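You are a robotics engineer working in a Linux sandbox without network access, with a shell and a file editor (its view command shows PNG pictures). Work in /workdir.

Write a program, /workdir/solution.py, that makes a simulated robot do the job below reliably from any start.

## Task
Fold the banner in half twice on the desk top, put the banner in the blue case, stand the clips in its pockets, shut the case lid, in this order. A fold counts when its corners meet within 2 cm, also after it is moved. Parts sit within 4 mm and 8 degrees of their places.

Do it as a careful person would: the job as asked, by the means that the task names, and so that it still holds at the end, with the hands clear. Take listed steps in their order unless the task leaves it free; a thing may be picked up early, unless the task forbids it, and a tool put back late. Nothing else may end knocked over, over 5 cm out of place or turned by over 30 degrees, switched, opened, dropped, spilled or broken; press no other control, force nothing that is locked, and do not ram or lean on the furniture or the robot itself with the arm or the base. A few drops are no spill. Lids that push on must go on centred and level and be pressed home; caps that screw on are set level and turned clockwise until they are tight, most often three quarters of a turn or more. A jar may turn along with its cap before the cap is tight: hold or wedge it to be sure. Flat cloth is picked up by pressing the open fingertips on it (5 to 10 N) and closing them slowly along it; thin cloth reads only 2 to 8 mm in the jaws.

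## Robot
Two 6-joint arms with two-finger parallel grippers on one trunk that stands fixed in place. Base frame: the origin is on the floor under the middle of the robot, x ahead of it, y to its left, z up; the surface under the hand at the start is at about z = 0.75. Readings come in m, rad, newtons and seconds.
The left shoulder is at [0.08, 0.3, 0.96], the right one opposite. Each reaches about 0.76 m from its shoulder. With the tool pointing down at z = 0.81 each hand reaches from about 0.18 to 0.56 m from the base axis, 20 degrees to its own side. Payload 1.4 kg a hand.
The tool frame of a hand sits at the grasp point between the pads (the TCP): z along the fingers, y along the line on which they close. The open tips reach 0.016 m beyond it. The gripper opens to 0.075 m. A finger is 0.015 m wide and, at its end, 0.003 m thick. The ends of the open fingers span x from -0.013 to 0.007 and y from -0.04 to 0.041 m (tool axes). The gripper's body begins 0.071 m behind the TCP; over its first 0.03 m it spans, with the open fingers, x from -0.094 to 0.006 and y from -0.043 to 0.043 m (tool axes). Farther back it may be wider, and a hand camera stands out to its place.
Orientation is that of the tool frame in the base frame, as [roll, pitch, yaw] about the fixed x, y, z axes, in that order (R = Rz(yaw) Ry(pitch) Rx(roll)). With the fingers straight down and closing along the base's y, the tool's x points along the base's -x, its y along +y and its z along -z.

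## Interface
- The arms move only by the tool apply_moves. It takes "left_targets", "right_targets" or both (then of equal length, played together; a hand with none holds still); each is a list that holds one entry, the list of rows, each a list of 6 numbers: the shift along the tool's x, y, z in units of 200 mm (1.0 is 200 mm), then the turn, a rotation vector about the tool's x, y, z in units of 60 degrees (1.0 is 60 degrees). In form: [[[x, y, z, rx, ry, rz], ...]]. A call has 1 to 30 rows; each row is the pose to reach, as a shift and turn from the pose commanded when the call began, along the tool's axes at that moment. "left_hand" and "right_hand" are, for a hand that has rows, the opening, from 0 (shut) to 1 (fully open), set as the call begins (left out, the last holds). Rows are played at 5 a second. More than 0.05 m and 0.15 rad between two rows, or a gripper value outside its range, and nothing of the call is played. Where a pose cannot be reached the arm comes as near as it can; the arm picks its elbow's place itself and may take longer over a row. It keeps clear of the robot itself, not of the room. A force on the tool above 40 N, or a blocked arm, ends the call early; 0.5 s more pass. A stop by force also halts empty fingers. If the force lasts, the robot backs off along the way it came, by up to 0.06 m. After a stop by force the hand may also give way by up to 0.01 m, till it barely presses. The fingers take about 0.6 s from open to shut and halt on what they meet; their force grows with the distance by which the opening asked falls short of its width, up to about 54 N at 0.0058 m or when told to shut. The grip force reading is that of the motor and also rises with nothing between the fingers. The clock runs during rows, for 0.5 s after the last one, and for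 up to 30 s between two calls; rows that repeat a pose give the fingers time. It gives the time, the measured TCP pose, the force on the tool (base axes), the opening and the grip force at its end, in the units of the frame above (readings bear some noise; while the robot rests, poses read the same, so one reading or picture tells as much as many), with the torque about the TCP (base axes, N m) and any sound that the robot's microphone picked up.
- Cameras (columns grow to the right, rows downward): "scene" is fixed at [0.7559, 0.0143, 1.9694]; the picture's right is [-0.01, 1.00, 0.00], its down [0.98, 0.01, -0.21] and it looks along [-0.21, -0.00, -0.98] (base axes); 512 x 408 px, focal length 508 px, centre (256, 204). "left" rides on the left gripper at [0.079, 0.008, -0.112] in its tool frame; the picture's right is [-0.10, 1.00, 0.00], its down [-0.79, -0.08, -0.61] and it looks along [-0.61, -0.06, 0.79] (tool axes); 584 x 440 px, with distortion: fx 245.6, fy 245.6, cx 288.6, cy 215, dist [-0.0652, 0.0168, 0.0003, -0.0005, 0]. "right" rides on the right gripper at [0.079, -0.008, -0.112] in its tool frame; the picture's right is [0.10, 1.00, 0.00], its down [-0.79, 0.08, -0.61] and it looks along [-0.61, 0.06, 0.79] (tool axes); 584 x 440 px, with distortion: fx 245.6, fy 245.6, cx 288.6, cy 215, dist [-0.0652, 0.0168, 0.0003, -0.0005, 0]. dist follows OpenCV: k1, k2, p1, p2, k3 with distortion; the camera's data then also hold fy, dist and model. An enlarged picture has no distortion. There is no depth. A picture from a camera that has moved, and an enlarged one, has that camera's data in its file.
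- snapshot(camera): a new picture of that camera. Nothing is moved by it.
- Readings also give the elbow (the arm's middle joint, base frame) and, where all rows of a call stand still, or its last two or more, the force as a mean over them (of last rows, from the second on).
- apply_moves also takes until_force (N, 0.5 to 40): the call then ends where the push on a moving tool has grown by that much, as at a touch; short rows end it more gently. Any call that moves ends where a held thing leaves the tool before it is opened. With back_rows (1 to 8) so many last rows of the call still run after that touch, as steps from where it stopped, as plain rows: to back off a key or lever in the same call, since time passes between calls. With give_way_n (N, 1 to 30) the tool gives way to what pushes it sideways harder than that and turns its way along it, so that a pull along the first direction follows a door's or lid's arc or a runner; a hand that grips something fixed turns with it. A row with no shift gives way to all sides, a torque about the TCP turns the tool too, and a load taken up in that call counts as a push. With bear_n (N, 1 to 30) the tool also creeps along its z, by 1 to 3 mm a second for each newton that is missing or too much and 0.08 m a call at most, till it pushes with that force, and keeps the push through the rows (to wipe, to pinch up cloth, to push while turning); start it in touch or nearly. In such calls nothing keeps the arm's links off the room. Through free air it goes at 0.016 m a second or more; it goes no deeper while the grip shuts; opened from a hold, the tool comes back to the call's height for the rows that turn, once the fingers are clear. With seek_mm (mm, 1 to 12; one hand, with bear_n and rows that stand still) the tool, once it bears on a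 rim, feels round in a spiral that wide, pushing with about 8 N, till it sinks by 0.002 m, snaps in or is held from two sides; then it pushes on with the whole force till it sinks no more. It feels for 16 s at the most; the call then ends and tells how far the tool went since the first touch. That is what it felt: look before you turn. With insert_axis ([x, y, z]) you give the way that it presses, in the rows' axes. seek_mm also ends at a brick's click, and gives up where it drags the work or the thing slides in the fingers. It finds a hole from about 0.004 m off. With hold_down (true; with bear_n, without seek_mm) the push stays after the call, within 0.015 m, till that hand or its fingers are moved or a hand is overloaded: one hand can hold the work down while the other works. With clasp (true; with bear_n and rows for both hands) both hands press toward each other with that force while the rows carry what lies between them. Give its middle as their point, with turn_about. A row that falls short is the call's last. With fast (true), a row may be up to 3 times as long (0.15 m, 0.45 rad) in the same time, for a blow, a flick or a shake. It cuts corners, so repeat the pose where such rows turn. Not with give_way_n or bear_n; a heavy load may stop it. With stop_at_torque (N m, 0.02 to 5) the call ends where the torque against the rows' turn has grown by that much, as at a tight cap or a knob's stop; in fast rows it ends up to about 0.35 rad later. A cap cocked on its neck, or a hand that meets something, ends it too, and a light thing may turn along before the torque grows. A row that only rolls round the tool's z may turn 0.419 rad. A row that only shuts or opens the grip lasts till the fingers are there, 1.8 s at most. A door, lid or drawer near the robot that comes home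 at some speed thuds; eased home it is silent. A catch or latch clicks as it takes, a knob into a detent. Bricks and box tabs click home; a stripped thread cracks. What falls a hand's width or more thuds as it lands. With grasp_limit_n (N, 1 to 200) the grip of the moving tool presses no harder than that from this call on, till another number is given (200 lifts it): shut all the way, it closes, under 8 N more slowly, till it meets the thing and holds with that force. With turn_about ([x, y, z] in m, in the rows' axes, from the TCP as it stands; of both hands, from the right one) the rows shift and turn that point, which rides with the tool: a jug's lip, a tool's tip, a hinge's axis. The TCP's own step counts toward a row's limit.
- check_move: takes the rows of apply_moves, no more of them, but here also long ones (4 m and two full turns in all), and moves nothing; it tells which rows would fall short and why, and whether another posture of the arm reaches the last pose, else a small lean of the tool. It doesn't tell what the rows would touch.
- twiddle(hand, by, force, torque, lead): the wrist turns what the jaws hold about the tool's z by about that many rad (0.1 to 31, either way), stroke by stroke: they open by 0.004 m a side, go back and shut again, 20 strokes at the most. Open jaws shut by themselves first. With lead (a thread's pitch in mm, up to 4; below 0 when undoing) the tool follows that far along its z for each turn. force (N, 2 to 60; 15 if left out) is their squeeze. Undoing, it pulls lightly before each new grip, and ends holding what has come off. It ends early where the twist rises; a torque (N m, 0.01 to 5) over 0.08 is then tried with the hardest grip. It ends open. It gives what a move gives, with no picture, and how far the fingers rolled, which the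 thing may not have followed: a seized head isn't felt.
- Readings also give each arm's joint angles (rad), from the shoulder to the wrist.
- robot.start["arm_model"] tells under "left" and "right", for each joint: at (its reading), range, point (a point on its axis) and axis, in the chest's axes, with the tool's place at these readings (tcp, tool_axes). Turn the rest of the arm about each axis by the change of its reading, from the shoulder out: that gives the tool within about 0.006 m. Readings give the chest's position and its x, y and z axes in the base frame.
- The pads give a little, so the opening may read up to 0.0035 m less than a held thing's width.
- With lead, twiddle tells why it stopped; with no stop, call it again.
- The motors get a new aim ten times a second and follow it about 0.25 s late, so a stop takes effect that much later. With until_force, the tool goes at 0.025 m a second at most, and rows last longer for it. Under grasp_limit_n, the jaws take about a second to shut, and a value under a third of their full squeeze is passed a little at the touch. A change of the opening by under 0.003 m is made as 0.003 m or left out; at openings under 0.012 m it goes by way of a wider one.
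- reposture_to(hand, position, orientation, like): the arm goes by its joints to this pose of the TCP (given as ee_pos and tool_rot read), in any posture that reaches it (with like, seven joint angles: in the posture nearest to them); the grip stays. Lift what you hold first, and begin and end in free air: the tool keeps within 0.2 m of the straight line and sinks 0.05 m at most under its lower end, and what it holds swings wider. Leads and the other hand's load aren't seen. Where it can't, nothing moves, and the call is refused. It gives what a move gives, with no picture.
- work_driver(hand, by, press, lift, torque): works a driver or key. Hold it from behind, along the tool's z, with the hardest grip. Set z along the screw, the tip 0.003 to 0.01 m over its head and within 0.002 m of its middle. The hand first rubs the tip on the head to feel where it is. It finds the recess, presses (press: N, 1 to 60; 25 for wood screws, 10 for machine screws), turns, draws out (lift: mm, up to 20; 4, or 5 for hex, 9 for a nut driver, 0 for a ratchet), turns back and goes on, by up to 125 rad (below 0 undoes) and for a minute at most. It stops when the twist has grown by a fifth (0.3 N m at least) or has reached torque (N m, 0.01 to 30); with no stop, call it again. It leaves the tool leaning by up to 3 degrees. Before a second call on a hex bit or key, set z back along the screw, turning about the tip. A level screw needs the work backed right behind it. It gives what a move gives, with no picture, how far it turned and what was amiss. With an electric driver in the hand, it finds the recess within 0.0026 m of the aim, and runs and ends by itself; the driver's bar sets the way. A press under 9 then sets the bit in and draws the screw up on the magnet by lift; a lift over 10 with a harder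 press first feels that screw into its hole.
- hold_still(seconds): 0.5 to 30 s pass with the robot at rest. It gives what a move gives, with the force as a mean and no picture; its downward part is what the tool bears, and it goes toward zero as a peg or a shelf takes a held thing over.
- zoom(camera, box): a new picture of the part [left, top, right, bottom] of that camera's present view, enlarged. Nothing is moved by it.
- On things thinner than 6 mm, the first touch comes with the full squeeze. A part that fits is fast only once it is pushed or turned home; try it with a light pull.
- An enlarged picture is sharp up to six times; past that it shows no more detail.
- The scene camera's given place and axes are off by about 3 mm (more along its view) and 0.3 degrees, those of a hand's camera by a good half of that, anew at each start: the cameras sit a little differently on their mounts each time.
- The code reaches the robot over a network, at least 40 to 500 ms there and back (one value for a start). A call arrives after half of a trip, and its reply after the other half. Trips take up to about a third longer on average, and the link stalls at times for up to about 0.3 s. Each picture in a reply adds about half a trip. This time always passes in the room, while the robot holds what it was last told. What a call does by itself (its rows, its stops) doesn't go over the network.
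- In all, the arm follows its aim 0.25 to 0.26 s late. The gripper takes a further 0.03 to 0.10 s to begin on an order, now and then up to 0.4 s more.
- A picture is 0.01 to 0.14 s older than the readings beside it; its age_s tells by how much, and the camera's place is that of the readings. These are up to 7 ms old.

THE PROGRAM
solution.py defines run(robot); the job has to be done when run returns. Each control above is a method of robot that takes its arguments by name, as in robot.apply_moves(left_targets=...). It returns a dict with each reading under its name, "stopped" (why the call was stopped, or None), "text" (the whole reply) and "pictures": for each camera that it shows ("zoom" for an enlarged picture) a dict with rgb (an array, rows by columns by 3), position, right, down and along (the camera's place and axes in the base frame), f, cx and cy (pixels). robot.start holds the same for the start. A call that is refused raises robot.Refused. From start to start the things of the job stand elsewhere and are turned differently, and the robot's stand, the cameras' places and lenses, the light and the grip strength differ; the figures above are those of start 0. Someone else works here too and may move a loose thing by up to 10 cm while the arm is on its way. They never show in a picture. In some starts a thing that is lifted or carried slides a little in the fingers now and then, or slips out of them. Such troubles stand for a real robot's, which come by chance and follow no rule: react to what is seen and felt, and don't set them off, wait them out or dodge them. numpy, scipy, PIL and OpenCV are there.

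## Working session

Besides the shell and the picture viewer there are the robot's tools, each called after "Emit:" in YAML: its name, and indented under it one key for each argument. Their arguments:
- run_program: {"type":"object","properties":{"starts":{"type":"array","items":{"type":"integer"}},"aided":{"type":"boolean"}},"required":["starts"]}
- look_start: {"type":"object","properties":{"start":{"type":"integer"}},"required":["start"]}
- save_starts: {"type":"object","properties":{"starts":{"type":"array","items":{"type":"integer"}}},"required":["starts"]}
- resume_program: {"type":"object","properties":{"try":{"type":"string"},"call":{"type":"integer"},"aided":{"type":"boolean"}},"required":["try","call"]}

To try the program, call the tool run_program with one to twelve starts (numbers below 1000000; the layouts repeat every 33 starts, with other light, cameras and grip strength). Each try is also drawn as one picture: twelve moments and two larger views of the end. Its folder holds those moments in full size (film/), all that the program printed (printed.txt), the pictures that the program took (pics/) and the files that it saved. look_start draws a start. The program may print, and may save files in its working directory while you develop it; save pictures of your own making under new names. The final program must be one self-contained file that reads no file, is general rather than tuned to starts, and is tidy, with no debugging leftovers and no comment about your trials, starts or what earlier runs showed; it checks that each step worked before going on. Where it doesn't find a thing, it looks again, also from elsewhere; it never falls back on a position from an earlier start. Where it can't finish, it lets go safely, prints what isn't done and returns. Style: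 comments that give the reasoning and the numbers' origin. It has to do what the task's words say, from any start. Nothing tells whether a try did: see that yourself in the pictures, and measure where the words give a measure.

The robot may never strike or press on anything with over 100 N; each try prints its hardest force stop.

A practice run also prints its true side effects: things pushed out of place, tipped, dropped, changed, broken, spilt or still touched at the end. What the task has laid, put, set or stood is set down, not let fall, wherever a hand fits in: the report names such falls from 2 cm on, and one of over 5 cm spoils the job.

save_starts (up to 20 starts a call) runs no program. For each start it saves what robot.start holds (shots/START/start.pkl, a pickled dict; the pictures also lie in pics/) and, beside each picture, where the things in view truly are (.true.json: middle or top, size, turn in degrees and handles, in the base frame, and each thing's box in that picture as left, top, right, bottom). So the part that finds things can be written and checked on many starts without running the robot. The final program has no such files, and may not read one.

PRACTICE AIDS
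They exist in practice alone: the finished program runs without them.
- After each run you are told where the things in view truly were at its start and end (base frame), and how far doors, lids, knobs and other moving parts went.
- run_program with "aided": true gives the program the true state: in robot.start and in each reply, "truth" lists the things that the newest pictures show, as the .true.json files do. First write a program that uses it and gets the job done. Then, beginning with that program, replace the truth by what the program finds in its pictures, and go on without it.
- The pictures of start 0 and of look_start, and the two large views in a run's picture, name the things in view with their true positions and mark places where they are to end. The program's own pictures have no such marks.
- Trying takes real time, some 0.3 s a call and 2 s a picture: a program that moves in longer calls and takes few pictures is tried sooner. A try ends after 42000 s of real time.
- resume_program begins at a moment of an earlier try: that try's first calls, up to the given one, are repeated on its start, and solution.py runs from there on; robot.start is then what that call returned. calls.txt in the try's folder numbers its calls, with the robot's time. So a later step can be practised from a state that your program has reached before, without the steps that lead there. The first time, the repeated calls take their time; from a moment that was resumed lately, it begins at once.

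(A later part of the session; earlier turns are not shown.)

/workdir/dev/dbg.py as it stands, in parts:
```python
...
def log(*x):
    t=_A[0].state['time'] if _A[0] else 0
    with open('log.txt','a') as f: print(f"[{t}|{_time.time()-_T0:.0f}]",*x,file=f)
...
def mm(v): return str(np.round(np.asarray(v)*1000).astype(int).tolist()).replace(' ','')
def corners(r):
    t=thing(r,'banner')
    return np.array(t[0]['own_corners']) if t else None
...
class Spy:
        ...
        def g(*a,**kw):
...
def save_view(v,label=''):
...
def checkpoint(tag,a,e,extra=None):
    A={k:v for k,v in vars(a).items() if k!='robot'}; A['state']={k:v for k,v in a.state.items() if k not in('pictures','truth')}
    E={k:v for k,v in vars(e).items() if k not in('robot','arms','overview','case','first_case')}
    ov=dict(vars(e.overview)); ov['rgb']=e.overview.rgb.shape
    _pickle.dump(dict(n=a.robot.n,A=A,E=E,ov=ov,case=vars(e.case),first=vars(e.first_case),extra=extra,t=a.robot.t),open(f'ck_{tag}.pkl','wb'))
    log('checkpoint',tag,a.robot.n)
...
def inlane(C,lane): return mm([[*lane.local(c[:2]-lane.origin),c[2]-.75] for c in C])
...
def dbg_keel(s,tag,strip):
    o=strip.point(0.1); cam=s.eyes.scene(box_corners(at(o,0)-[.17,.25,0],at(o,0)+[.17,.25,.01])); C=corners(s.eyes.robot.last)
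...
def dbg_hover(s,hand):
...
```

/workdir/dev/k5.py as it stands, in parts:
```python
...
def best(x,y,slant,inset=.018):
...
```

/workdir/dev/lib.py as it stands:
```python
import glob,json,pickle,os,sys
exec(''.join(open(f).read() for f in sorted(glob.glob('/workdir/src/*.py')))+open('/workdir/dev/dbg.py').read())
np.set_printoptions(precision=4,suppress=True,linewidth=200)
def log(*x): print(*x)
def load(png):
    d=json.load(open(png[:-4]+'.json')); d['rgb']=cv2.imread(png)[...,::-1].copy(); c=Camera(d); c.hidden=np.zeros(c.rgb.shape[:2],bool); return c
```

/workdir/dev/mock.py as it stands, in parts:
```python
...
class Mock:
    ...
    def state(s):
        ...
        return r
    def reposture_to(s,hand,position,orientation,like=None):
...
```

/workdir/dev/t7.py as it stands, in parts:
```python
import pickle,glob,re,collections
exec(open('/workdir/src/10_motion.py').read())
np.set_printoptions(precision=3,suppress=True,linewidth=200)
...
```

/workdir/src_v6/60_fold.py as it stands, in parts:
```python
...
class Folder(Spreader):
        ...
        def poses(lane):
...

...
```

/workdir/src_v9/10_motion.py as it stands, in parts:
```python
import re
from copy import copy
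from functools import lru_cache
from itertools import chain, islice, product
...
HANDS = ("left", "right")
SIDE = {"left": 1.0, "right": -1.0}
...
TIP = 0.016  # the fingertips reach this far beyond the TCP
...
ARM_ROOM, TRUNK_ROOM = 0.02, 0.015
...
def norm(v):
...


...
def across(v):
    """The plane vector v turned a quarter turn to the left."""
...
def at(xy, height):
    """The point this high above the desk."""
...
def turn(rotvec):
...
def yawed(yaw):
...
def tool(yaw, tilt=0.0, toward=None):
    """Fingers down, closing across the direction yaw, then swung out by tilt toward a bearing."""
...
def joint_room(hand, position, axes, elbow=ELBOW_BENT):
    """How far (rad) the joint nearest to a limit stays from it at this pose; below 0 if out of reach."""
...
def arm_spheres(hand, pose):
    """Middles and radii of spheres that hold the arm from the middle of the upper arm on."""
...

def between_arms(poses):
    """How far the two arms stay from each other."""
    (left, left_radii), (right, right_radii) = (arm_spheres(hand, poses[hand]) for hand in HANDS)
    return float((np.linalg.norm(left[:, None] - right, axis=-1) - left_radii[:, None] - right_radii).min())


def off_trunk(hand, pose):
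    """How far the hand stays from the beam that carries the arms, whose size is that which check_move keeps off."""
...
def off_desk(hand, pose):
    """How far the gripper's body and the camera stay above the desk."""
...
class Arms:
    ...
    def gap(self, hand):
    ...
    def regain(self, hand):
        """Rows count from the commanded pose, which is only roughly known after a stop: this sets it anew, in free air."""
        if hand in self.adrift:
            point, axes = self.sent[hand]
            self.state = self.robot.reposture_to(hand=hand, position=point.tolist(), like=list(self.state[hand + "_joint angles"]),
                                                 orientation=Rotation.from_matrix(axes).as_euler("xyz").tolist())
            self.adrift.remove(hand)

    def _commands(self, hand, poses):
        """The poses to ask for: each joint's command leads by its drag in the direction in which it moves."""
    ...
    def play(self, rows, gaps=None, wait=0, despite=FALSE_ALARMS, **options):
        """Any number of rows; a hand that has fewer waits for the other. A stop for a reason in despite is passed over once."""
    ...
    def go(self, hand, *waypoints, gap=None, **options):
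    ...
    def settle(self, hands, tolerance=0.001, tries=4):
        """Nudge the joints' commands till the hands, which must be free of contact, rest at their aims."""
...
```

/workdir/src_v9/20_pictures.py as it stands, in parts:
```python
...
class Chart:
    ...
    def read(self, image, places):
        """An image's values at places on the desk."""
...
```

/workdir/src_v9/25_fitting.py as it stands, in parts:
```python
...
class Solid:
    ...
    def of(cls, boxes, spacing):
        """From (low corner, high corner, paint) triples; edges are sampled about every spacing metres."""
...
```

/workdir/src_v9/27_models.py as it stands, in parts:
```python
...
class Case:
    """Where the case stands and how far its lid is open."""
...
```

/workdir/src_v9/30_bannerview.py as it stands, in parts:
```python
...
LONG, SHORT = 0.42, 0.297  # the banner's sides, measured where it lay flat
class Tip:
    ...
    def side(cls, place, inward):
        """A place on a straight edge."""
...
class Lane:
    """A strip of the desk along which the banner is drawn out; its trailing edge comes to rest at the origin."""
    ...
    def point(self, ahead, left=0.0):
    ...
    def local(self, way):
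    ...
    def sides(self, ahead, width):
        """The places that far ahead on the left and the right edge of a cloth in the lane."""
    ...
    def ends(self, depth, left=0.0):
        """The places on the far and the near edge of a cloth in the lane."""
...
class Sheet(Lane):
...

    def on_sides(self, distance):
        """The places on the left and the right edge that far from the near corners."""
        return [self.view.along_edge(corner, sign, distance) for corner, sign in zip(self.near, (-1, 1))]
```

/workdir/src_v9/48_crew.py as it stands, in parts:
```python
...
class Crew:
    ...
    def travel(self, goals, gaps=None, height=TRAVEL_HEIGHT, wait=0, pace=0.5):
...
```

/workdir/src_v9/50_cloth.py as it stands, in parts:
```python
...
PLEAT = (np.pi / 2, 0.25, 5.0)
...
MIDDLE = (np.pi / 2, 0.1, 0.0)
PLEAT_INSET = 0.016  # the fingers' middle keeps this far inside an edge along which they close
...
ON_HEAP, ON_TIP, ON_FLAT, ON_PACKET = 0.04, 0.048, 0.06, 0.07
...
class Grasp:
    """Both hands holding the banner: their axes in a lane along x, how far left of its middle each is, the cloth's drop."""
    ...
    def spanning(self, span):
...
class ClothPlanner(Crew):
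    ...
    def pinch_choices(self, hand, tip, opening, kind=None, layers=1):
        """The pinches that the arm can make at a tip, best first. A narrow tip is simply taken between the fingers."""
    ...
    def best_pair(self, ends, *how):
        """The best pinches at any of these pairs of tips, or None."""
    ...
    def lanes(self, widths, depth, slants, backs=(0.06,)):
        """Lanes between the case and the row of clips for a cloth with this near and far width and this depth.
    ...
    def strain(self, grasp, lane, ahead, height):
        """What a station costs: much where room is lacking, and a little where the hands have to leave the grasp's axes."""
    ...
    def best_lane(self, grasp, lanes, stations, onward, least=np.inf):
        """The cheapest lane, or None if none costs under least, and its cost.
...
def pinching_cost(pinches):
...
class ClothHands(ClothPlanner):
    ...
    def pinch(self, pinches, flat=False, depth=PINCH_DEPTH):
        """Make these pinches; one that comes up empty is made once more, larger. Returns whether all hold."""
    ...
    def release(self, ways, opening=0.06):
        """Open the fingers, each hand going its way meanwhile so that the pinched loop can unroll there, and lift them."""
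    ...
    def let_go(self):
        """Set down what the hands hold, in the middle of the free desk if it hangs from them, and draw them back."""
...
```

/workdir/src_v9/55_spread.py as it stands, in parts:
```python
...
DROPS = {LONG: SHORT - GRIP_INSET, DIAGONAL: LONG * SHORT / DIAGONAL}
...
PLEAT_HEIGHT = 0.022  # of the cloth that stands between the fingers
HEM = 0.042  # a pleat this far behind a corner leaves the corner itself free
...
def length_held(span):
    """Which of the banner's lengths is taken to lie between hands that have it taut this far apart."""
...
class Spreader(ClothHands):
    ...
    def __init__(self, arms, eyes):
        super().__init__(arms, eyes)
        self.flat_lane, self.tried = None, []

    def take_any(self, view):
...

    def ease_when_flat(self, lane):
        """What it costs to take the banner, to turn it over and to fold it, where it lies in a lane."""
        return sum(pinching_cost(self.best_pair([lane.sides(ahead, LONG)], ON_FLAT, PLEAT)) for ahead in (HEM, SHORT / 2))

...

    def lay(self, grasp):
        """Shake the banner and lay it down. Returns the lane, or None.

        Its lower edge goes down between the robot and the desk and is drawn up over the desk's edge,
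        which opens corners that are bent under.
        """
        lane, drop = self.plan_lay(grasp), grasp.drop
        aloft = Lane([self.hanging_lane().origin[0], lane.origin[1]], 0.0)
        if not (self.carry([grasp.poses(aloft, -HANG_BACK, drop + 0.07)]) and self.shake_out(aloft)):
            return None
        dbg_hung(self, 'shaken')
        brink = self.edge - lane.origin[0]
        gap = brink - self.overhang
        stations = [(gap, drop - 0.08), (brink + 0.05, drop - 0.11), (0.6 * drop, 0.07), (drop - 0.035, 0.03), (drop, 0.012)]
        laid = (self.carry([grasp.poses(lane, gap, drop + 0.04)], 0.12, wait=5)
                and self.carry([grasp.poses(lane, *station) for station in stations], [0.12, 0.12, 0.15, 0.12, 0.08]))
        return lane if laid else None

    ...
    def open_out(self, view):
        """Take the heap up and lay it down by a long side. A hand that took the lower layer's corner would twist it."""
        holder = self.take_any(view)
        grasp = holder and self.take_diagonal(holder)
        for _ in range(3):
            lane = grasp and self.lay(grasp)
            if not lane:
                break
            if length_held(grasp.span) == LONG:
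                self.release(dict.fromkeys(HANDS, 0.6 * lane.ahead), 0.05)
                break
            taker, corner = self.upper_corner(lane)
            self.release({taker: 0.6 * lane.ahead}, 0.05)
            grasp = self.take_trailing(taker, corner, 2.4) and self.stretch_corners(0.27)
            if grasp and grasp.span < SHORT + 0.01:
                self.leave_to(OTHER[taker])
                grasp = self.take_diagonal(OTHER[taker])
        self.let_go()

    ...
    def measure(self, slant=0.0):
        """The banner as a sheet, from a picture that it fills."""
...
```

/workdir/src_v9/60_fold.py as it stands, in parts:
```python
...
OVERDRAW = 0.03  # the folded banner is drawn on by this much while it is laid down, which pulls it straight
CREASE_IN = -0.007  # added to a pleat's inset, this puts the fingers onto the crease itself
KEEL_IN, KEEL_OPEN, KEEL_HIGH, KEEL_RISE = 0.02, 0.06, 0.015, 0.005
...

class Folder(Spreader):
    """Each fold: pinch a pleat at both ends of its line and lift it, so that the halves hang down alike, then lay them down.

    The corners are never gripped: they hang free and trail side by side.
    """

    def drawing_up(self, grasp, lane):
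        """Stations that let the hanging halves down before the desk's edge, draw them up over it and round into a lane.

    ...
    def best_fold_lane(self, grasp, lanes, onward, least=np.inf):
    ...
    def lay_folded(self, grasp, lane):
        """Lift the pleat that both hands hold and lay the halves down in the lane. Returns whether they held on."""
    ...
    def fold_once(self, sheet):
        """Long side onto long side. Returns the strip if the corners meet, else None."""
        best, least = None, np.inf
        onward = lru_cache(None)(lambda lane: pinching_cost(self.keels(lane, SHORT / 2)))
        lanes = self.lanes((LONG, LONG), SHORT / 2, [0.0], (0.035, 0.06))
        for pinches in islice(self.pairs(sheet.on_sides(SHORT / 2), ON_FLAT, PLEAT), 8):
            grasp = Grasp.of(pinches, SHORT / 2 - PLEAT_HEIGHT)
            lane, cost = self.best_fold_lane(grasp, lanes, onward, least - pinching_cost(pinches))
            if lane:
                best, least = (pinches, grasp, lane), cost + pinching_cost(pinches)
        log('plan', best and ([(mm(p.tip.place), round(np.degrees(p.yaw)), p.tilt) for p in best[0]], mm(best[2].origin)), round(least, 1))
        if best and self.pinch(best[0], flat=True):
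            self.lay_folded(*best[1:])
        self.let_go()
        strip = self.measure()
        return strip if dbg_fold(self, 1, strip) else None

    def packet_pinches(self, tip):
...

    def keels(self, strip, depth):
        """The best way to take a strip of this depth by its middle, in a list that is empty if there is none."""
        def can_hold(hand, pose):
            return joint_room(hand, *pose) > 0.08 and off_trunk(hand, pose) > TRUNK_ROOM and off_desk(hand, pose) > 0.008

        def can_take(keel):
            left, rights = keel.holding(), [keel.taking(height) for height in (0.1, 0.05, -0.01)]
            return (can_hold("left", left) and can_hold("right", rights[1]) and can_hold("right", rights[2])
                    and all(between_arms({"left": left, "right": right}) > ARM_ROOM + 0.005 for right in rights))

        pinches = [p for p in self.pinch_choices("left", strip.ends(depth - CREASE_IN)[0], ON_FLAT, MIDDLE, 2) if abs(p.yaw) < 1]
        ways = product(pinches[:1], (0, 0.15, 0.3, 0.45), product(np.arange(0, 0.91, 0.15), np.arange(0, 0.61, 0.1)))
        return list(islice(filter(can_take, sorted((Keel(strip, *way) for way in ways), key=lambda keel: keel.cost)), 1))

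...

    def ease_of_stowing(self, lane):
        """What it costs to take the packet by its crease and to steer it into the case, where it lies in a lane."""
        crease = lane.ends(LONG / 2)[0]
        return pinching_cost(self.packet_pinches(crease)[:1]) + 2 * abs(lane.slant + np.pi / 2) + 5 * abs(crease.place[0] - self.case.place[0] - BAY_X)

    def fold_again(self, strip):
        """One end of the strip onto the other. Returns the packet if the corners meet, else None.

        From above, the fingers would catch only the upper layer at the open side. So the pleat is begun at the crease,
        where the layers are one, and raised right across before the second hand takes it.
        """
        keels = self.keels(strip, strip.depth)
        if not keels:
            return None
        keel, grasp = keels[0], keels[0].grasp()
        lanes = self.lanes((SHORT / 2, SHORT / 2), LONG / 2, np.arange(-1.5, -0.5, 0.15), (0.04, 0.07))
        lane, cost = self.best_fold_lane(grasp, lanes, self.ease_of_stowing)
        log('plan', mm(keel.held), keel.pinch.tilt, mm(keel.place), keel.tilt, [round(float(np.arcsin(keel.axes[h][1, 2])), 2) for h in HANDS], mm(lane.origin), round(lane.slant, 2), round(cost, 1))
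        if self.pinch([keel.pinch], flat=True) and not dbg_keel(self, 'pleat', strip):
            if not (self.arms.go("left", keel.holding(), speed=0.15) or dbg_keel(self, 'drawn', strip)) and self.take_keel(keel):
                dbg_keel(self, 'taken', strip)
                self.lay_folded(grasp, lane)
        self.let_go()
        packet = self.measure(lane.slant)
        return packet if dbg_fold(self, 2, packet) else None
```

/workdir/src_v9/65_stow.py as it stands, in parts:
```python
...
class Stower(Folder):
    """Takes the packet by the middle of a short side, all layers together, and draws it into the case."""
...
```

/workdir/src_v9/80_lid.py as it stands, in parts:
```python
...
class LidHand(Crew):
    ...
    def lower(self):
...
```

```bash
cd /workdir; grep -h "lane \|sheet\|plan" runs/031_start13/log.txt | cut -c1-170 | head -40; echo; for s in 0 1 2 4 5 6 7 11 13 16 22 24; do echo "== $s"; grep -h "ROUND\|FOLD\|STOW RES\|ALL DONE\|TIME UP\|checkpoint flat" runs/031_start$s/log.txt | sed 's/|[0-9]*\]//; s/\[//' | awk '{printf "%s:%s,%s,%s  ", $1,$2,$3,$4} END {print ""}'; done; grep -h "askew 90\|askew 8[0-9]" runs/031_*/log.txt | grep "ang 180" | sed 's/.*gap //' | sort | uniq -c | tr '\n' ';'
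```

```text
[62.2|188] sheet [486,312] 0.14 w 82 d [136,158,160,160,166] ext [207,214] corners [('0', 80), ('0', 126)] A 0.028
[97.0|489] sheet [414,372] 0.1 w 227 d [123,168,166,139,43] ext [177,217] corners [('5', 109), ('8', 57)] A 0.025
[188.7|1242] lane [287,361] 0.0 cost 1.9
[233.3|1664] lane [287,335] 0.0 cost 4.7
[258.4|1836] sheet [342,358] -0.13 w 415 d [246,250,255,257,274] ext [282,417] corners [('0', 92), ('3', 90)] A 0.101
[325.9|2420] sheet [280,340] 0.01 w 419 d [259,256,258,258,259] ext [264,418] corners [('11', 87), ('7', 92)] A 0.106
[370.2|2790] sheet [283,338] 0.01 w 422 d [260,259,258,258,257] ext [263,420] corners [('5', 88), ('1', 90)] A 0.106
[415.9|3146] sheet [300,326] 0.06 w 420 d [243,243,242,247,248] ext [251,418] corners [('6', 90), ('3', 91)] A 0.1
[415.9|3150] sheet [300,326] 0.06 w 420 d [244,242,243,247,248] ext [251,418] corners [('5', 90), ('3', 91)] A 0.1
[415.9|3161] sheet [300,326] 0.06 w 420 d [243,243,242,247,248] ext [251,418] corners [('6', 89), ('2', 91)] A 0.1
[466.1|3480] sheet [293,330] 0.07 w 416 d [258,258,256,254,251] ext [263,418] corners [('4', 92), ('3', 90)] A 0.104
[466.1|3484] sheet [292,330] 0.07 w 417 d [258,258,256,253,252] ext [264,418] corners [('5', 90), ('2', 90)] A 0.104
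[466.1|3494] sheet [293,330] 0.06 w 416 d [258,258,256,253,251] ext [263,418] corners [('4', 92), ('3', 90)] A 0.104
[514.4|3895] sheet [299,321] 0.07 w 419 d [258,259,257,254,254] ext [263,418] corners [('3', 93), ('2', 91)] A 0.105
[514.4|3900] sheet [299,321] 0.07 w 419 d [258,259,257,254,254] ext [263,418] corners [('3', 93), ('2', 91)] A 0.105
[514.4|3914] sheet [299,321] 0.07 w 419 d [258,258,257,254,254] ext [263,418] corners [('3', 93), ('2', 91)] A 0.105
[564.1|4264] sheet [292,344] -0.01 w 416 d [243,248,252,255,255] ext [260,418] corners [('3', 91), ('2', 91)] A 0.102
[564.1|4268] sheet [292,344] -0.01 w 417 d [243,248,252,255,255] ext [260,418] corners [('3', 91), ('2', 91)] A 0.102

== 0
84.0:ROUND,diagonal,False  224.3:ROUND,turn,True  271.6:checkpoint,flat,167  309.1:FOLD1,true,28  344.0:FOLD2,true,49  373.3:FOLD3,true,57  373.3:STOW,RESULT,True  674.7:ALL,DONE,  
== 1
52.0:ROUND,diagonal,False  157.9:ROUND,turn,True  200.7:ROUND,turn,False  239.4:ROUND,turn,True  277.3:checkpoint,flat,206  307.5:FOLD1,true,79  307.5:ROUND,diagonal,False  336.4:ROUND,diagonal,False  435.4:ROUND,turn,True  473.1:ROUND,turn,False  511.3:ROUND,turn,True  550.0:checkpoint,flat,417  580.7:FOLD1,true,10  610.5:FOLD2,true,193  610.5:ROUND,diagonal,False  711.1:ROUND,turn,True  718.4:TIME,UP,  
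== 2
47.5:ROUND,diagonal,False  67.2:ROUND,diagonal,False  240.8:ROUND,turn,False  290.1:ROUND,turn,False  338.2:ROUND,turn,True  386.8:checkpoint,flat,232  427.1:FOLD1,true,45  464.3:FOLD2,true,243  464.3:ROUND,diagonal,False  676.3:ROUND,turn,False  719.6:TIME,UP,  
== 4
80.6:ROUND,diagonal,False  217.3:ROUND,turn,True  261.0:ROUND,turn,True  302.3:ROUND,turn,True  351.2:checkpoint,flat,246  393.9:FOLD1,true,153  393.9:ROUND,diagonal,False  502.9:ROUND,turn,True  559.6:checkpoint,flat,397  601.1:FOLD1,true,36  631.5:FOLD2,true,126  631.5:ROUND,diagonal,False  719.7:TIME,UP,  
== 5
70.4:ROUND,diagonal,False  257.4:ROUND,diagonal,False  416.8:ROUND,turn,False  483.7:ROUND,turn,True  529.9:checkpoint,flat,311  570.9:FOLD1,true,17  607.5:FOLD2,true,156  607.5:ROUND,diagonal,False  715.3:TIME,UP,  
== 6
67.1:ROUND,diagonal,False  262.6:ROUND,turn,True  306.6:ROUND,turn,False  350.7:ROUND,turn,True  396.3:checkpoint,flat,240  433.3:FOLD1,true,42  466.2:FOLD2,true,44  495.2:FOLD3,true,35  495.2:STOW,RESULT,True  715.3:TIME,UP,  
== 7
80.6:ROUND,diagonal,False  233.2:ROUND,turn,True  276.9:checkpoint,flat,175  312.2:FOLD1,true,11  345.1:FOLD2,true,172  345.1:ROUND,diagonal,False  566.0:ROUND,turn,True  614.2:checkpoint,flat,381  649.2:FOLD1,true,62  649.2:ROUND,diagonal,False  718.4:TIME,UP,  
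== 11
71.3:ROUND,diagonal,False  223.1:ROUND,turn,True  277.2:ROUND,diagonal,False  376.3:ROUND,turn,True  411.9:ROUND,turn,False  447.7:ROUND,turn,True  483.3:checkpoint,flat,365  515.0:FOLD1,true,159  515.0:ROUND,turn,False  553.0:ROUND,turn,True  591.0:ROUND,turn,True  627.5:checkpoint,flat,474  659.0:FOLD1,true,161  659.0:ROUND,turn,False  697.9:ROUND,turn,True  716.6:TIME,UP,  
== 13
62.2:ROUND,diagonal,False  97.0:ROUND,diagonal,False  258.4:ROUND,turn,True  325.9:ROUND,turn,False  370.2:ROUND,turn,True  415.9:checkpoint,flat,251  415.9:FOLD1,true,209  415.9:ROUND,turn,True  466.1:checkpoint,flat,287  466.1:FOLD1,true,213  466.1:ROUND,turn,True  514.4:checkpoint,flat,321  514.4:FOLD1,true,223  514.4:ROUND,turn,True  564.1:checkpoint,flat,357  564.1:FOLD1,true,219  719.6:TIME,UP,  
== 16
60.6:ROUND,diagonal,False  239.3:ROUND,turn,True  279.7:checkpoint,flat,191  312.4:FOLD1,true,14  341.4:FOLD2,true,71  367.6:FOLD3,true,58  367.6:STOW,RESULT,True  615.5:ALL,DONE,  
== 22
91.2:ROUND,diagonal,False  202.1:ROUND,turn,True  251.1:checkpoint,flat,167  284.1:FOLD1,true,44  313.7:FOLD2,true,157  313.7:ROUND,diagonal,False  434.3:ROUND,turn,True  482.1:ROUND,turn,False  526.5:ROUND,turn,True  567.5:checkpoint,flat,376  600.7:FOLD1,true,22  630.2:FOLD2,true,149  630.2:ROUND,diagonal,False  718.1:TIME,UP,  
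== 24
82.0:ROUND,diagonal,False  227.4:ROUND,turn,False  289.1:ROUND,turn,True  340.7:ROUND,turn,True  393.7:checkpoint,flat,286  437.9:FOLD1,true,60  437.9:ROUND,diagonal,False  645.0:ROUND,turn,False  705.6:ROUND,turn,True  718.0:TIME,UP,  
     14 0.0;      1 0.0003;      2 0.0016;      8 0.0017;      2 0.0018;     21 0.0019;     63 0.002;     16 0.0021;     15 0.0022;      3 0.0023;      2 0.0024;      1 0.0027;      1 0.0125;      1 0.0126;
```

```bash
cd /workdir; cat > dev/k6.py <<'EOF'
exec(open('dev/lib.py').read())
import types
def planner(cy,cx):
    e=types.SimpleNamespace(case=Case(cx,cy,0)); e.first_case=e.case
    return Stower(None,e)
if __name__=='__main__':
  for cy,cx in ((-.115,.435),(-.165,.385),(-.215,.485)):
    s=planner(cy,cx); print('case',cy,cx)
    lane0=Lane([s.edge+.04,cy+.42],0.0)
    p=s.best_pair([lane0.sides(HEM,LONG)],ON_FLAT,PLEAT); g=Grasp.of(p,SHORT-HEM-PLEAT_HEIGHT)
    axes={h:tool(-0.4*SIDE[h]) for h in HANDS}; g0=Grasp(axes,{h:SIDE[h]*.19 for h in HANDS},DROPS[LONG])
    for lane in sorted(s.lanes((LONG,LONG),g.drop,[0.0],(0.035,0.06)),key=lambda l:tuple(l.origin)):
        print(mm(lane.origin),round(lane.cost,2),'strain',round(s.strain(g0,lane,g0.drop,.012),2),round(s.strain(g,lane,g.drop,.012),2),'ease',[round(s.ease_when_flat(Lane(lane.origin+d,sl)),2) for d,sl in (([0,0],0),([.02,0],0),([.02,.01],.07),([.04,.01],0))])
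EOF
python3 dev/k6.py
```

```text
case -0.115 0.435
[295,248] 0.66 strain 24.2 1.08 ease [np.float64(1.35), np.float64(1.38), np.float64(1.71), np.float64(1.68)]
[295,278] 0.3 strain 15.7 0.54 ease [np.float64(1.61), np.float64(1.93), np.float64(10.66), np.float64(10.64)]
[295,308] 0.0 strain 6.72 0.72 ease [np.float64(1.87), np.float64(10.62), np.float64(10.94), np.float64(10.92)]
[295,338] 0.0 strain 1.68 2.09 ease [np.float64(10.88), np.float64(10.9), np.float64(11.22), np.float64(11.2)]
[295,368] 0.0 strain 3.22 1.93 ease [np.float64(11.17), np.float64(11.18), np.float64(11.5), np.float64(11.49)]
[320,248] 0.66 strain 20.12 3.19 ease [np.float64(1.68), np.float64(10.38), np.float64(10.69), np.float64(10.68)]
[320,278] 0.3 strain 16.66 1.2 ease [np.float64(1.94), np.float64(10.65), np.float64(10.97), np.float64(10.96)]
[320,308] 0.0 strain 7.84 1.96 ease [np.float64(10.62), np.float64(10.93), np.float64(11.25), np.float64(11.24)]
[320,338] 0.0 strain 3.5 4.4 ease [np.float64(10.9), np.float64(11.21), np.float64(11.23), np.float64(11.22)]
[320,368] 0.0 strain 7.16 3.55 ease [np.float64(11.18), np.float64(11.19), np.float64(11.51), np.float64(11.5)]
case -0.165 0.385
[265,198] 0.66 strain 17.27 1.01 ease [np.float64(0.81), np.float64(0.83), np.float64(1.16), np.float64(1.13)]
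[265,228] 0.3 strain 7.36 0.36 ease [np.float64(0.75), np.float64(1.08), np.float64(1.41), np.float64(1.38)]
[265,258] 0.0 strain 1.27 0.48 ease [np.float64(1.0), np.float64(1.33), np.float64(1.66), np.float64(1.63)]
[265,288] 0.0 strain 1.08 0.6 ease [np.float64(1.26), np.float64(1.58), np.float64(2.86), np.float64(1.89)]
[265,318] 0.0 strain 1.26 0.72 ease [np.float64(1.82), np.float64(1.84), np.float64(2.48), np.float64(2.45)]
[290,198] 0.66 strain 19.37 5.96 ease [np.float64(0.83), np.float64(1.15), np.float64(2.43), np.float64(10.4)]
[290,228] 0.3 strain 10.06 4.36 ease [np.float64(1.08), np.float64(1.4), np.float64(2.68), np.float64(2.65)]
[290,258] 0.0 strain 3.23 3.42 ease [np.float64(1.33), np.float64(1.35), np.float64(2.93), np.float64(2.9)]
[290,288] 0.0 strain 1.32 2.39 ease [np.float64(1.59), np.float64(1.91), np.float64(10.65), np.float64(10.63)]
[290,318] 0.0 strain 1.5 0.9 ease [np.float64(1.85), np.float64(10.91), np.float64(3.75), np.float64(3.42)]
case -0.215 0.485
[345,148] 0.66 strain 21.51 0.54 ease [np.float64(1.27), np.float64(1.58), np.float64(1.91), np.float64(1.88)]
[345,178] 0.3 strain 11.58 0.72 ease [np.float64(1.52), np.float64(1.83), np.float64(2.81), np.float64(2.77)]
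[345,208] 0.0 strain 2.89 0.78 ease [np.float64(1.47), np.float64(1.78), np.float64(10.44), np.float64(10.72)]
[345,238] 0.0 strain 1.68 0.96 ease [np.float64(1.72), np.float64(2.98), np.float64(10.72), np.float64(10.7)]
[345,268] 0.0 strain 1.8 1.14 ease [np.float64(2.92), np.float64(10.67), np.float64(3.87), np.float64(10.98)]
[370,148] 0.66 strain 22.61 0.78 ease [np.float64(1.58), np.float64(10.48), np.float64(10.5), np.float64(10.48)]
[370,178] 0.3 strain 12.99 0.96 ease [np.float64(1.83), np.float64(2.79), np.float64(10.48), np.float64(10.46)]
[370,208] 0.0 strain 3.72 1.08 ease [np.float64(1.79), np.float64(10.43), np.float64(10.75), np.float64(10.73)]
[370,238] 0.0 strain 1.98 1.2 ease [np.float64(10.7), np.float64(10.71), np.float64(11.03), np.float64(11.01)]
[370,268] 0.0 strain 3.98 1.38 ease [np.float64(10.98), np.float64(10.99), np.float64(11.31), np.float64(11.29)]
```

```bash
cd /workdir; python3 - <<'EOF'
import re
p='src/55_spread.py'; s=open(p).read()
s=s.replace('''        self.flat_lane, self.tried = None, []
''','''        self.tried = []
''')
a=s.index('    def ease_when_flat'); b=s.index('    def lay(self')
s=s[:a]+'''    @lru_cache(None)
    def ease_when_flat(self, x, y, ahead):
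        """What it costs to take the banner this far behind its near edge, which is laid to (x, y) or comes to lie a little beyond."""
        lanes = Lane([x, y], 0.0), Lane([x + 0.02, y + 0.01], 0.07)
        return np.mean([pinching_cost(self.best_pair([lane.sides(ahead, LONG)], ON_FLAT, PLEAT)) for lane in lanes])

    def plan_lay(self, grasp, next_pinches):
        """The best lane in which to lay the banner down, away from the robot, to be pinched next at these depths."""
        widths = (LONG, LONG) if length_held(grasp.span) == LONG else (0, grasp.span)
        lane, cost = self.best_lane(grasp, self.lanes(widths, grasp.drop, [0.0], (0.035, 0.06, 0.085)), lambda lane: [(lane, grasp.drop, 0.012)],
                                    lambda lane: sum(self.ease_when_flat(*lane.origin, ahead) for ahead in next_pinches))
        log('lane', mm(lane.origin), round(lane.slant, 2), 'cost', round(cost, 1))
        return lane

'''+s[b:]
s=s.replace('''    def lay(self, grasp):''','''    def lay(self, grasp, next_pinches):''').replace("self.plan_lay(grasp), grasp.drop","self.plan_lay(grasp, next_pinches), grasp.drop")
s=s.replace('''            lane = grasp and self.lay(grasp)
            if not lane:
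                break
            if length_held(grasp.span) == LONG:
''','''            by_side = grasp and length_held(grasp.span) == LONG
            lane = grasp and self.lay(grasp, [HEM] if by_side else [])
            if not lane:
                break
            if by_side:
''')
s=s.replace('''        lane = grasp and self.lay(grasp)
        if lane:''','''        lane = grasp and self.lay(grasp, [HEM, SHORT / 2])
        if lane:''')
open(p,'w').write(s)

p='src/10_motion.py'; s=open(p).read()
s=s.replace('''def between_arms(poses):
    """How far the two arms stay from each other."""
    (left, left_radii), (right, right_radii) = (arm_spheres(hand, poses[hand]) for hand in HANDS)
    return float((np.linalg.norm(left[:, None] - right, axis=-1) - left_radii[:, None] - right_radii).min())
''','''def between_spheres(some, others):
    return float((np.linalg.norm(some[0][:, None] - others[0], axis=-1) - some[1][:, None] - others[1]).min())


def between_arms(poses):
    """How far the two arms stay from each other."""
    return between_spheres(*(arm_spheres(hand, poses[hand]) for hand in HANDS))
''')
s=s.replace('''            point, axes = self.sent[hand]
            self.state = self.robot.reposture_to(hand=hand, position=point.tolist(), like=list(self.state[hand + "_joint angles"]),
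                                                 orientation=Rotation.from_matrix(axes).as_euler("xyz").tolist())
            self.adrift.remove(hand)
''','''            point, axes = self.sent[hand]
            with suppress(self.robot.Refused):
                self.state = self.robot.reposture_to(hand=hand, position=point.tolist(), like=list(self.state[hand + "_joint angles"]),
                                                     orientation=Rotation.from_matrix(axes).as_euler("xyz").tolist())
                self.adrift.remove(hand)
''').replace("from copy import copy\n","from contextlib import suppress\nfrom copy import copy\n")
open(p,'w').write(s)

p='src/60_fold.py'; s=open(p).read()
a=s.index('CREASE_IN ='); b=s.index('class Folder')
s=s[:a]+'''CREASE_IN = 0.009  # the fingers' middle keeps this far inside the crease, so that they take it and not the upper layer alone
RIDGE_RISE = 0.005  # of the fingertips over the flat cloth, which they must not drag along
RIDGE_GAPS = (0.0011, 0.007)  # a ridge that is shut flat reads 2 to 4 mm; one with a flat top, 12 mm or more


class Astride:
    """A way for a hand to stand astride the ridge across the strip, this far from the strip's open side.

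    The hands are so near each other that they have to tilt apart along the ridge and to lean to their own sides.
    """

    def __init__(self, hand, strip, ahead, opening, tilt, lean):
        self.hand, self.place, self.opening, self.tilt = hand, strip.point(ahead), opening, tilt
        self.axes = yawed(strip.slant) @ turn([-SIDE[hand] * lean, 0, 0]) @ tool(0, tilt)
        # The right hand takes the ridge first, and by leaning would twist it.
        self.cost = (3 if hand == "right" else 1) * lean + 0.4 * abs(tilt)

    def pose(self, height, shut=0.0):
        """The pose with the lowest corner of the fingertips this far above the desk, once they have shut by that share."""
        corner = (1 - shut) * self.opening / 2 * abs(self.axes[2, 1]) + 0.007 * abs(self.axes[2, 0])
        return at(self.place, height + corner) - TIP * self.axes[:, 2], self.axes

    def is_possible(self):
        return all(joint_room(self.hand, *pose) > 0.08 and off_trunk(self.hand, pose) > TRUNK_ROOM and off_desk(self.hand, pose) > 0.008
                   for pose in (self.pose(RIDGE_RISE, 1), self.pose(0.035)))


'''+s[b:]
s=s.replace('''        onward = lru_cache(None)(lambda lane: pinching_cost(self.keels(lane, SHORT / 2)))
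        lanes = self.lanes((LONG, LONG), SHORT / 2, [0.0], (0.035, 0.06))
''','''        onward = lru_cache(None)(lambda lane: np.mean([pinching_cost(self.ridge_grips(Lane(lane.origin + off, 0.0), SHORT / 2)) for off in (-0.01, 0.01)]))
        lanes = self.lanes((LONG, LONG), SHORT / 2, [0.0], (0.035, 0.06, 0.09, 0.12))
''')
s=s.replace('''        if best and self.pinch(best[0], flat=True):
            self.lay_folded(*best[1:])
        self.let_go()
        strip = self.measure()
        return strip if dbg_fold(self, 1, strip) else None
''','''        laid = best and self.pinch(best[0], flat=True) and max(map(self.arms.gap, HANDS)) < RIDGE_GAPS[1] and self.lay_folded(*best[1:])
        self.let_go()
        strip = laid and self.measure()
        dbg_fold(self, 1, strip, LONG, SHORT / 2)
        return strip if strip and strip.is_neat(LONG, SHORT / 2) else None
''')
a=s.index('    def keels('); b=s.index('    def ease_of_stowing')
s=s[:a]+'''    def ridge_grips(self, strip, depth):
        """The best pleat at the middle of a strip's crease and the two hands' ways to take its ridge; empty if there are none."""
        crease = strip.ends(depth + PLEAT_INSET - CREASE_IN)[0]
        pleats = [p for p in self.pinch_choices("left", crease, ON_FLAT, MIDDLE, 2) if abs(p.yaw) < 1]
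        leans = np.arange(0, 0.76, 0.15)
        rights = [Astride("right", strip, 0.018, ON_FLAT, *way) for way in product(leans, leans[:5])]
        lefts = [Astride("left", strip, depth - 0.012, ON_TIP, *way) for way in product((-0.3, -0.15, 0, 0.15), leans)]
        rights = [(right, arm_spheres("right", right.pose(RIDGE_RISE, 1))) for right in rights if right.is_possible()]
        lefts = [(left, [arm_spheres("left", left.pose(*stage)) for stage in ((RIDGE_RISE, 1), (0.03, 0), (0.09, 0))])
                 for left in lefts if left.is_possible()]
        pairs = [[right, left] for (right, holding), (left, coming) in product(rights, lefts)
                 if all(between_spheres(holding, stage) > ARM_ROOM + 0.005 for stage in coming)]
        return pleats[:1] + min(pairs, key=pinching_cost) if pleats and pairs else []

    def raise_ridge(self, pleat):
        """A pleat in the crease draws both halves of the strip together, and leaves a ridge of both layers right across."""
        raised_it = self.pinch([pleat], flat=True)
        if raised_it:
            self.arms.go("left", pleat.pose(RIDGE_RISE + 0.003, shut=1), speed=0.08)
            self.release({"left": np.zeros(2)}, 0.04)
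        self.let_go()
        return raised_it

    def take_ridge(self, astride):
        """Shut the fingers on the ridge just above the flat cloth: pressing, they would slide the upper layer over the lower."""
        arms, hand = self.arms, astride.hand
        if self.travel({hand: astride.pose(0.035)}, {hand: astride.opening}, 0.11, wait=1):
            return False
        arms.settle([hand], 0.003, 2)
        dbg_hover(self, hand); log('   hover', hand[0], mm(arms.pose(hand)[0] - arms.aim[hand][0]))
        # The desk is felt for, as the hand's height is known to no better than a centimetre.
        for height in np.arange(0.014, -0.03, -0.005):
            if arms.go(hand, astride.pose(height), speed=0.1):
                return False
            lag = arms.pose(hand)[0][2] - arms.aim[hand][0][2]
            if lag > 0.007:
                break
        height += lag + RIDGE_RISE
        arms.go(hand, astride.pose(height), speed=0.05)
        arms.settle([hand], 0.0015, 3)
        dbg_hover(self, hand); log('   risen', mm(height), mm(arms.pose(hand)[0] - arms.aim[hand][0]))
        for shut in (1 / 3, 2 / 3, 1):
            arms.play({hand: [astride.pose(height, shut)]}, {hand: (1 - shut) * astride.opening}, grasp_limit_n=30, despite=("left the tool",))
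        dbg_hover(self, hand); log('   shut', mm(arms.pose(hand)[0] - arms.aim[hand][0]), arms.gap(hand))
        return RIDGE_GAPS[0] < arms.gap(hand) < RIDGE_GAPS[1]

'''+s[b:]
a=s.index('    def fold_again(')
s=s[:a]+'''    def fold_again(self, strip):
        """One end of the strip onto the other. Returns the packet if the corners meet, else None.

        From above, the fingers would catch only the upper layer at the open side. So the pleat is begun at the crease,
        where the layers are one, and stands right across before the hands take it.
        """
        grips, laid = self.ridge_grips(strip, strip.depth), False
        if not grips:
            return None
        pleat, right, left = grips
        axes = {"left": tool(np.pi / 2, min(left.tilt, right.tilt - 0.75)), "right": tool(np.pi / 2, max(right.tilt, 0.45))}
        grasp = Grasp(axes, dict.fromkeys(HANDS, 0.0), LONG / 2 - PLEAT_HEIGHT).spanning(norm(left.place - right.place))
        lanes = self.lanes((SHORT / 2, SHORT / 2), LONG / 2, np.arange(-1.5, -0.5, 0.15), (0.04, 0.07, 0.1))
        lane, cost = self.best_fold_lane(grasp, lanes, self.ease_of_stowing)
        log('plan', mm(left.place), pleat.tilt, mm(right.place), [(round(k.tilt, 2), round(float(np.arcsin(k.axes[2, 1] / np.hypot(k.axes[2, 1], np.hypot(*k.axes[:2, 1])))), 2)) for k in (left, right)], mm(lane.origin), round(lane.slant, 2), round(cost, 1))
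        if self.raise_ridge(pleat):
            dbg_keel(self, 'ridge', strip)
            laid = self.take_ridge(right)
            dbg_keel(self, 'right', strip)
            laid = laid and self.take_ridge(left)
            dbg_keel(self, 'left', strip)
            laid = laid and self.lay_folded(grasp, lane)
        self.let_go()
        packet = laid and self.measure(lane.slant)
        dbg_fold(self, 2, packet, SHORT / 2, LONG / 2)
        return packet if packet and packet.is_neat(SHORT / 2, LONG / 2) else None
'''
s=s.replace("min(left.tilt, right.tilt - 0.75)","min(left.tilt, max(right.tilt, 0.45) - 0.75)")
open(p,'w').write(s)

p='src/30_bannerview.py'; s=open(p).read()
s=s.replace('''    def on_sides(self, distance):''','''    def is_neat(self, width, depth):
        """Whether its outline is that of a good fold of this size.

        Layers that are 2 cm apart add as much to the width, or half as much to the depth; a rounded crease takes some off.
        """
        return (width - 0.014 < self.width and self.extent[1] < width + 0.016 and max(corner.lack for corner in self.near) < 0.013
                and depth - 0.022 < self.depths.min() and self.depths.max() < depth + 0.008)

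    def on_sides(self, distance):''')
open(p,'w').write(s)

p='dev/dbg.py'; s=open(p).read()
s+='''
def dbg_fold(s,n,lane,*size):
    if not lane: log('FOLD%d not laid'%n); return
    C=corners(s.eyes.robot.last); worst=-.001; neat=size and lane.is_neat(*size)
    if C is not None and n==1:
        i=np.argsort(C[:,:2]@lane.left); e=[]
        for k in (i[2:],i[:2]):
            k=k[np.argsort(C[k,2])]; e.append(C[k[1]]-C[k[0]])
        worst=max(map(norm,e)); log('FOLD1 true',mm(worst),neat,'top-bottom l,r',[mm([*lane.local(x[:2]),x[2]]) for x in e],inlane(C,lane))
    elif C is not None:
        worst=max(norm(p-q) for p in C for q in C); log('FOLD%d true'%n,mm(worst),neat,inlane(C,lane))
    checkpoint(f'fold{n}_{s.arms.robot.n}',s.arms,s.eyes,(lane.origin,lane.slant))
    if n<3: save_view(lane.view,f"{s.arms.state['time']:.0f} F{n} {1000*worst:.0f}")
'''
open(p,'w').write(s)
EOF
cat src/45_calibration.py | sed -n 1,91p
```

```text
# ---------------------------------------------------------------------------------------------
# Calibration: the hands lie several degrees from where they read, almost wholly through zero errors
# of the joints. A few looks at the case from each hand tell these, and the cameras' own errors.
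# ---------------------------------------------------------------------------------------------

# Places of the TCP in the case's frame and the spots looked at: near ones first, all well above banner and clips.
VIEWPOINTS = {
    "right": [([-0.11, 0.0, 0.16], [-0.03, 0.0, 0.0]), ([-0.03, -0.12, 0.14], [-0.02, 0.0, 0.0]),
              ([-0.08, 0.27, 0.16], [-0.02, 0.0, 0.0])],
    "left": [([-0.12, 0.22, 0.17], [-0.02, 0.0, 0.0]), ([0.03, 0.3, 0.17], [0.0, 0.0, 0.0]),
             ([-0.12, 0.46, 0.2], [0.0, 0.0, 0.0])],
}


def looking_pose(hand, point, target):
    """A pose at the point whose camera has the target in the half of its picture that the fingers leave free."""
    way = target - point - UP * 0.11
    yaw = bearing(way)
    out = outward(hand, point)
    yaw = out + np.clip(wrap(yaw - out), -1.6, 1.6)
    tilt = max(0.0, np.arctan2(norm(way[:2]) + 0.08, -way[2]) - 0.35)
    return within_reach(hand, (point, tool(yaw, min(tilt, 0.8))))


class Calibration:
    """A linear least-squares estimate of the case's place, the scene camera's error and each arm's errors."""

    def __init__(self, eyes):
        self.eyes, self.case = eyes, eyes.case
        mount = [0.0017] * 3 + [0.003] * 3
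        spread = np.concatenate([[0.03, 0.03, 0.05], [0.003] * 3 + [0.005] * 3, [0.035] * 6, mount, [0.035] * 6, mount])
        self.normal, self.pull = np.diag(spread**-2.0), np.zeros(len(spread))
        self.slots = {"scene": slice(3, 9), "left": slice(9, 21), "right": slice(21, 33)}
        self.errors = np.zeros(len(spread))

    def add(self, name, effect, pivot, change, covariance):
        """Take in that a camera, as now corrected, still needed this change to fit the case."""
        rows = np.zeros((6, len(self.errors)))
        rows[:, self.slots[name]] = effect
        rows[:2, :2] = -np.eye(2)
        rows[:, 2] = -np.array([*across(pivot[:2] - self.case.place), 0, 0, 0, 1])
        weighted = rows.T @ np.linalg.inv(covariance)
        self.normal += weighted @ rows
        self.pull += weighted @ (change + rows @ self.errors)
        self.errors = np.linalg.solve(self.normal, self.pull)
        eyes = self.eyes
        eyes.case = Case(*self.case.place + self.errors[:2], self.case.yaw + self.errors[2])
        eyes.scene_error = self.errors[self.slots["scene"]]
        for hand in HANDS:
            zero_error, eyes.mount_error[hand] = self.errors[self.slots[hand]].reshape(2, 6)
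            eyes.arms.set_zero_error(hand, zero_error)

    def add_scene(self):
        eyes = self.eyes
        camera = eyes.scene(eyes.case.point(box_corners([-0.15, -0.15, 0], [0.2, 0.15, 0.1])))
        change, covariance, found = eyes.register(camera, camera.position, [0.02] * 6, (6, 3))
        log('cal scene', (change[:3]*1000).round(1), np.degrees(change[3:]).round(2), round(found, 2))
        if found > 0.4:
            self.add("scene", np.eye(6), camera.position, change, covariance)

    def add_view(self, hand, first):
        """Returns whether the case was made out."""
        eyes, arms = self.eyes, self.eyes.arms
        camera, (point, axes) = eyes.from_hand(hand), arms.pose(hand)
        # Before the first view is in, the picture may be thirty pixels off: several guesses are followed up.
        guesses = [np.zeros(6)]
        if first:
            guesses += [np.append(np.zeros(3), 0.06 * sign * axis) for axis in camera.axes.T for sign in (1, -1)]
        for guess in guesses:
            change, covariance, found = eyes.register(camera.moved(guess, point), point, [0.015] * 3 + [0.08] * 3,
                                                      (24, 14, 8, 4, 3) if first else (10, 6, 4, 3))
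            log('cal', hand, (change[:3]*1000).round(1), np.degrees(change[3:]+guess[3:]).round(2), round(found, 2))
            if found > 0.6:
                effect = jacobian(hand, arms.joints(hand))
                # Backlash, largest in the first joint, makes each posture a little different.
                play = effect @ np.diag(np.array([0.006, 0.003, 0.003, 0.003, 0.003, 0.003])**2) @ effect.T
                self.add(hand, np.hstack([effect, np.kron(np.eye(2), axes)]), point, change + guess, covariance + play)
                return True
        return False


def calibrate(eyes):
    arms = eyes.arms
    calibration = Calibration(eyes)
    calibration.add_scene()
    for hand in ("right", "left"):
        seen = 0
        for place, target in VIEWPOINTS[hand]:
            arms.go(hand, looking_pose(hand, eyes.case.point(place), eyes.case.point(target)), gap=0.0, speed=0.4, wait=1)
            seen += calibration.add_view(hand, seen == 0)
        arms.go(hand, PARKED[hand], speed=0.4)
```

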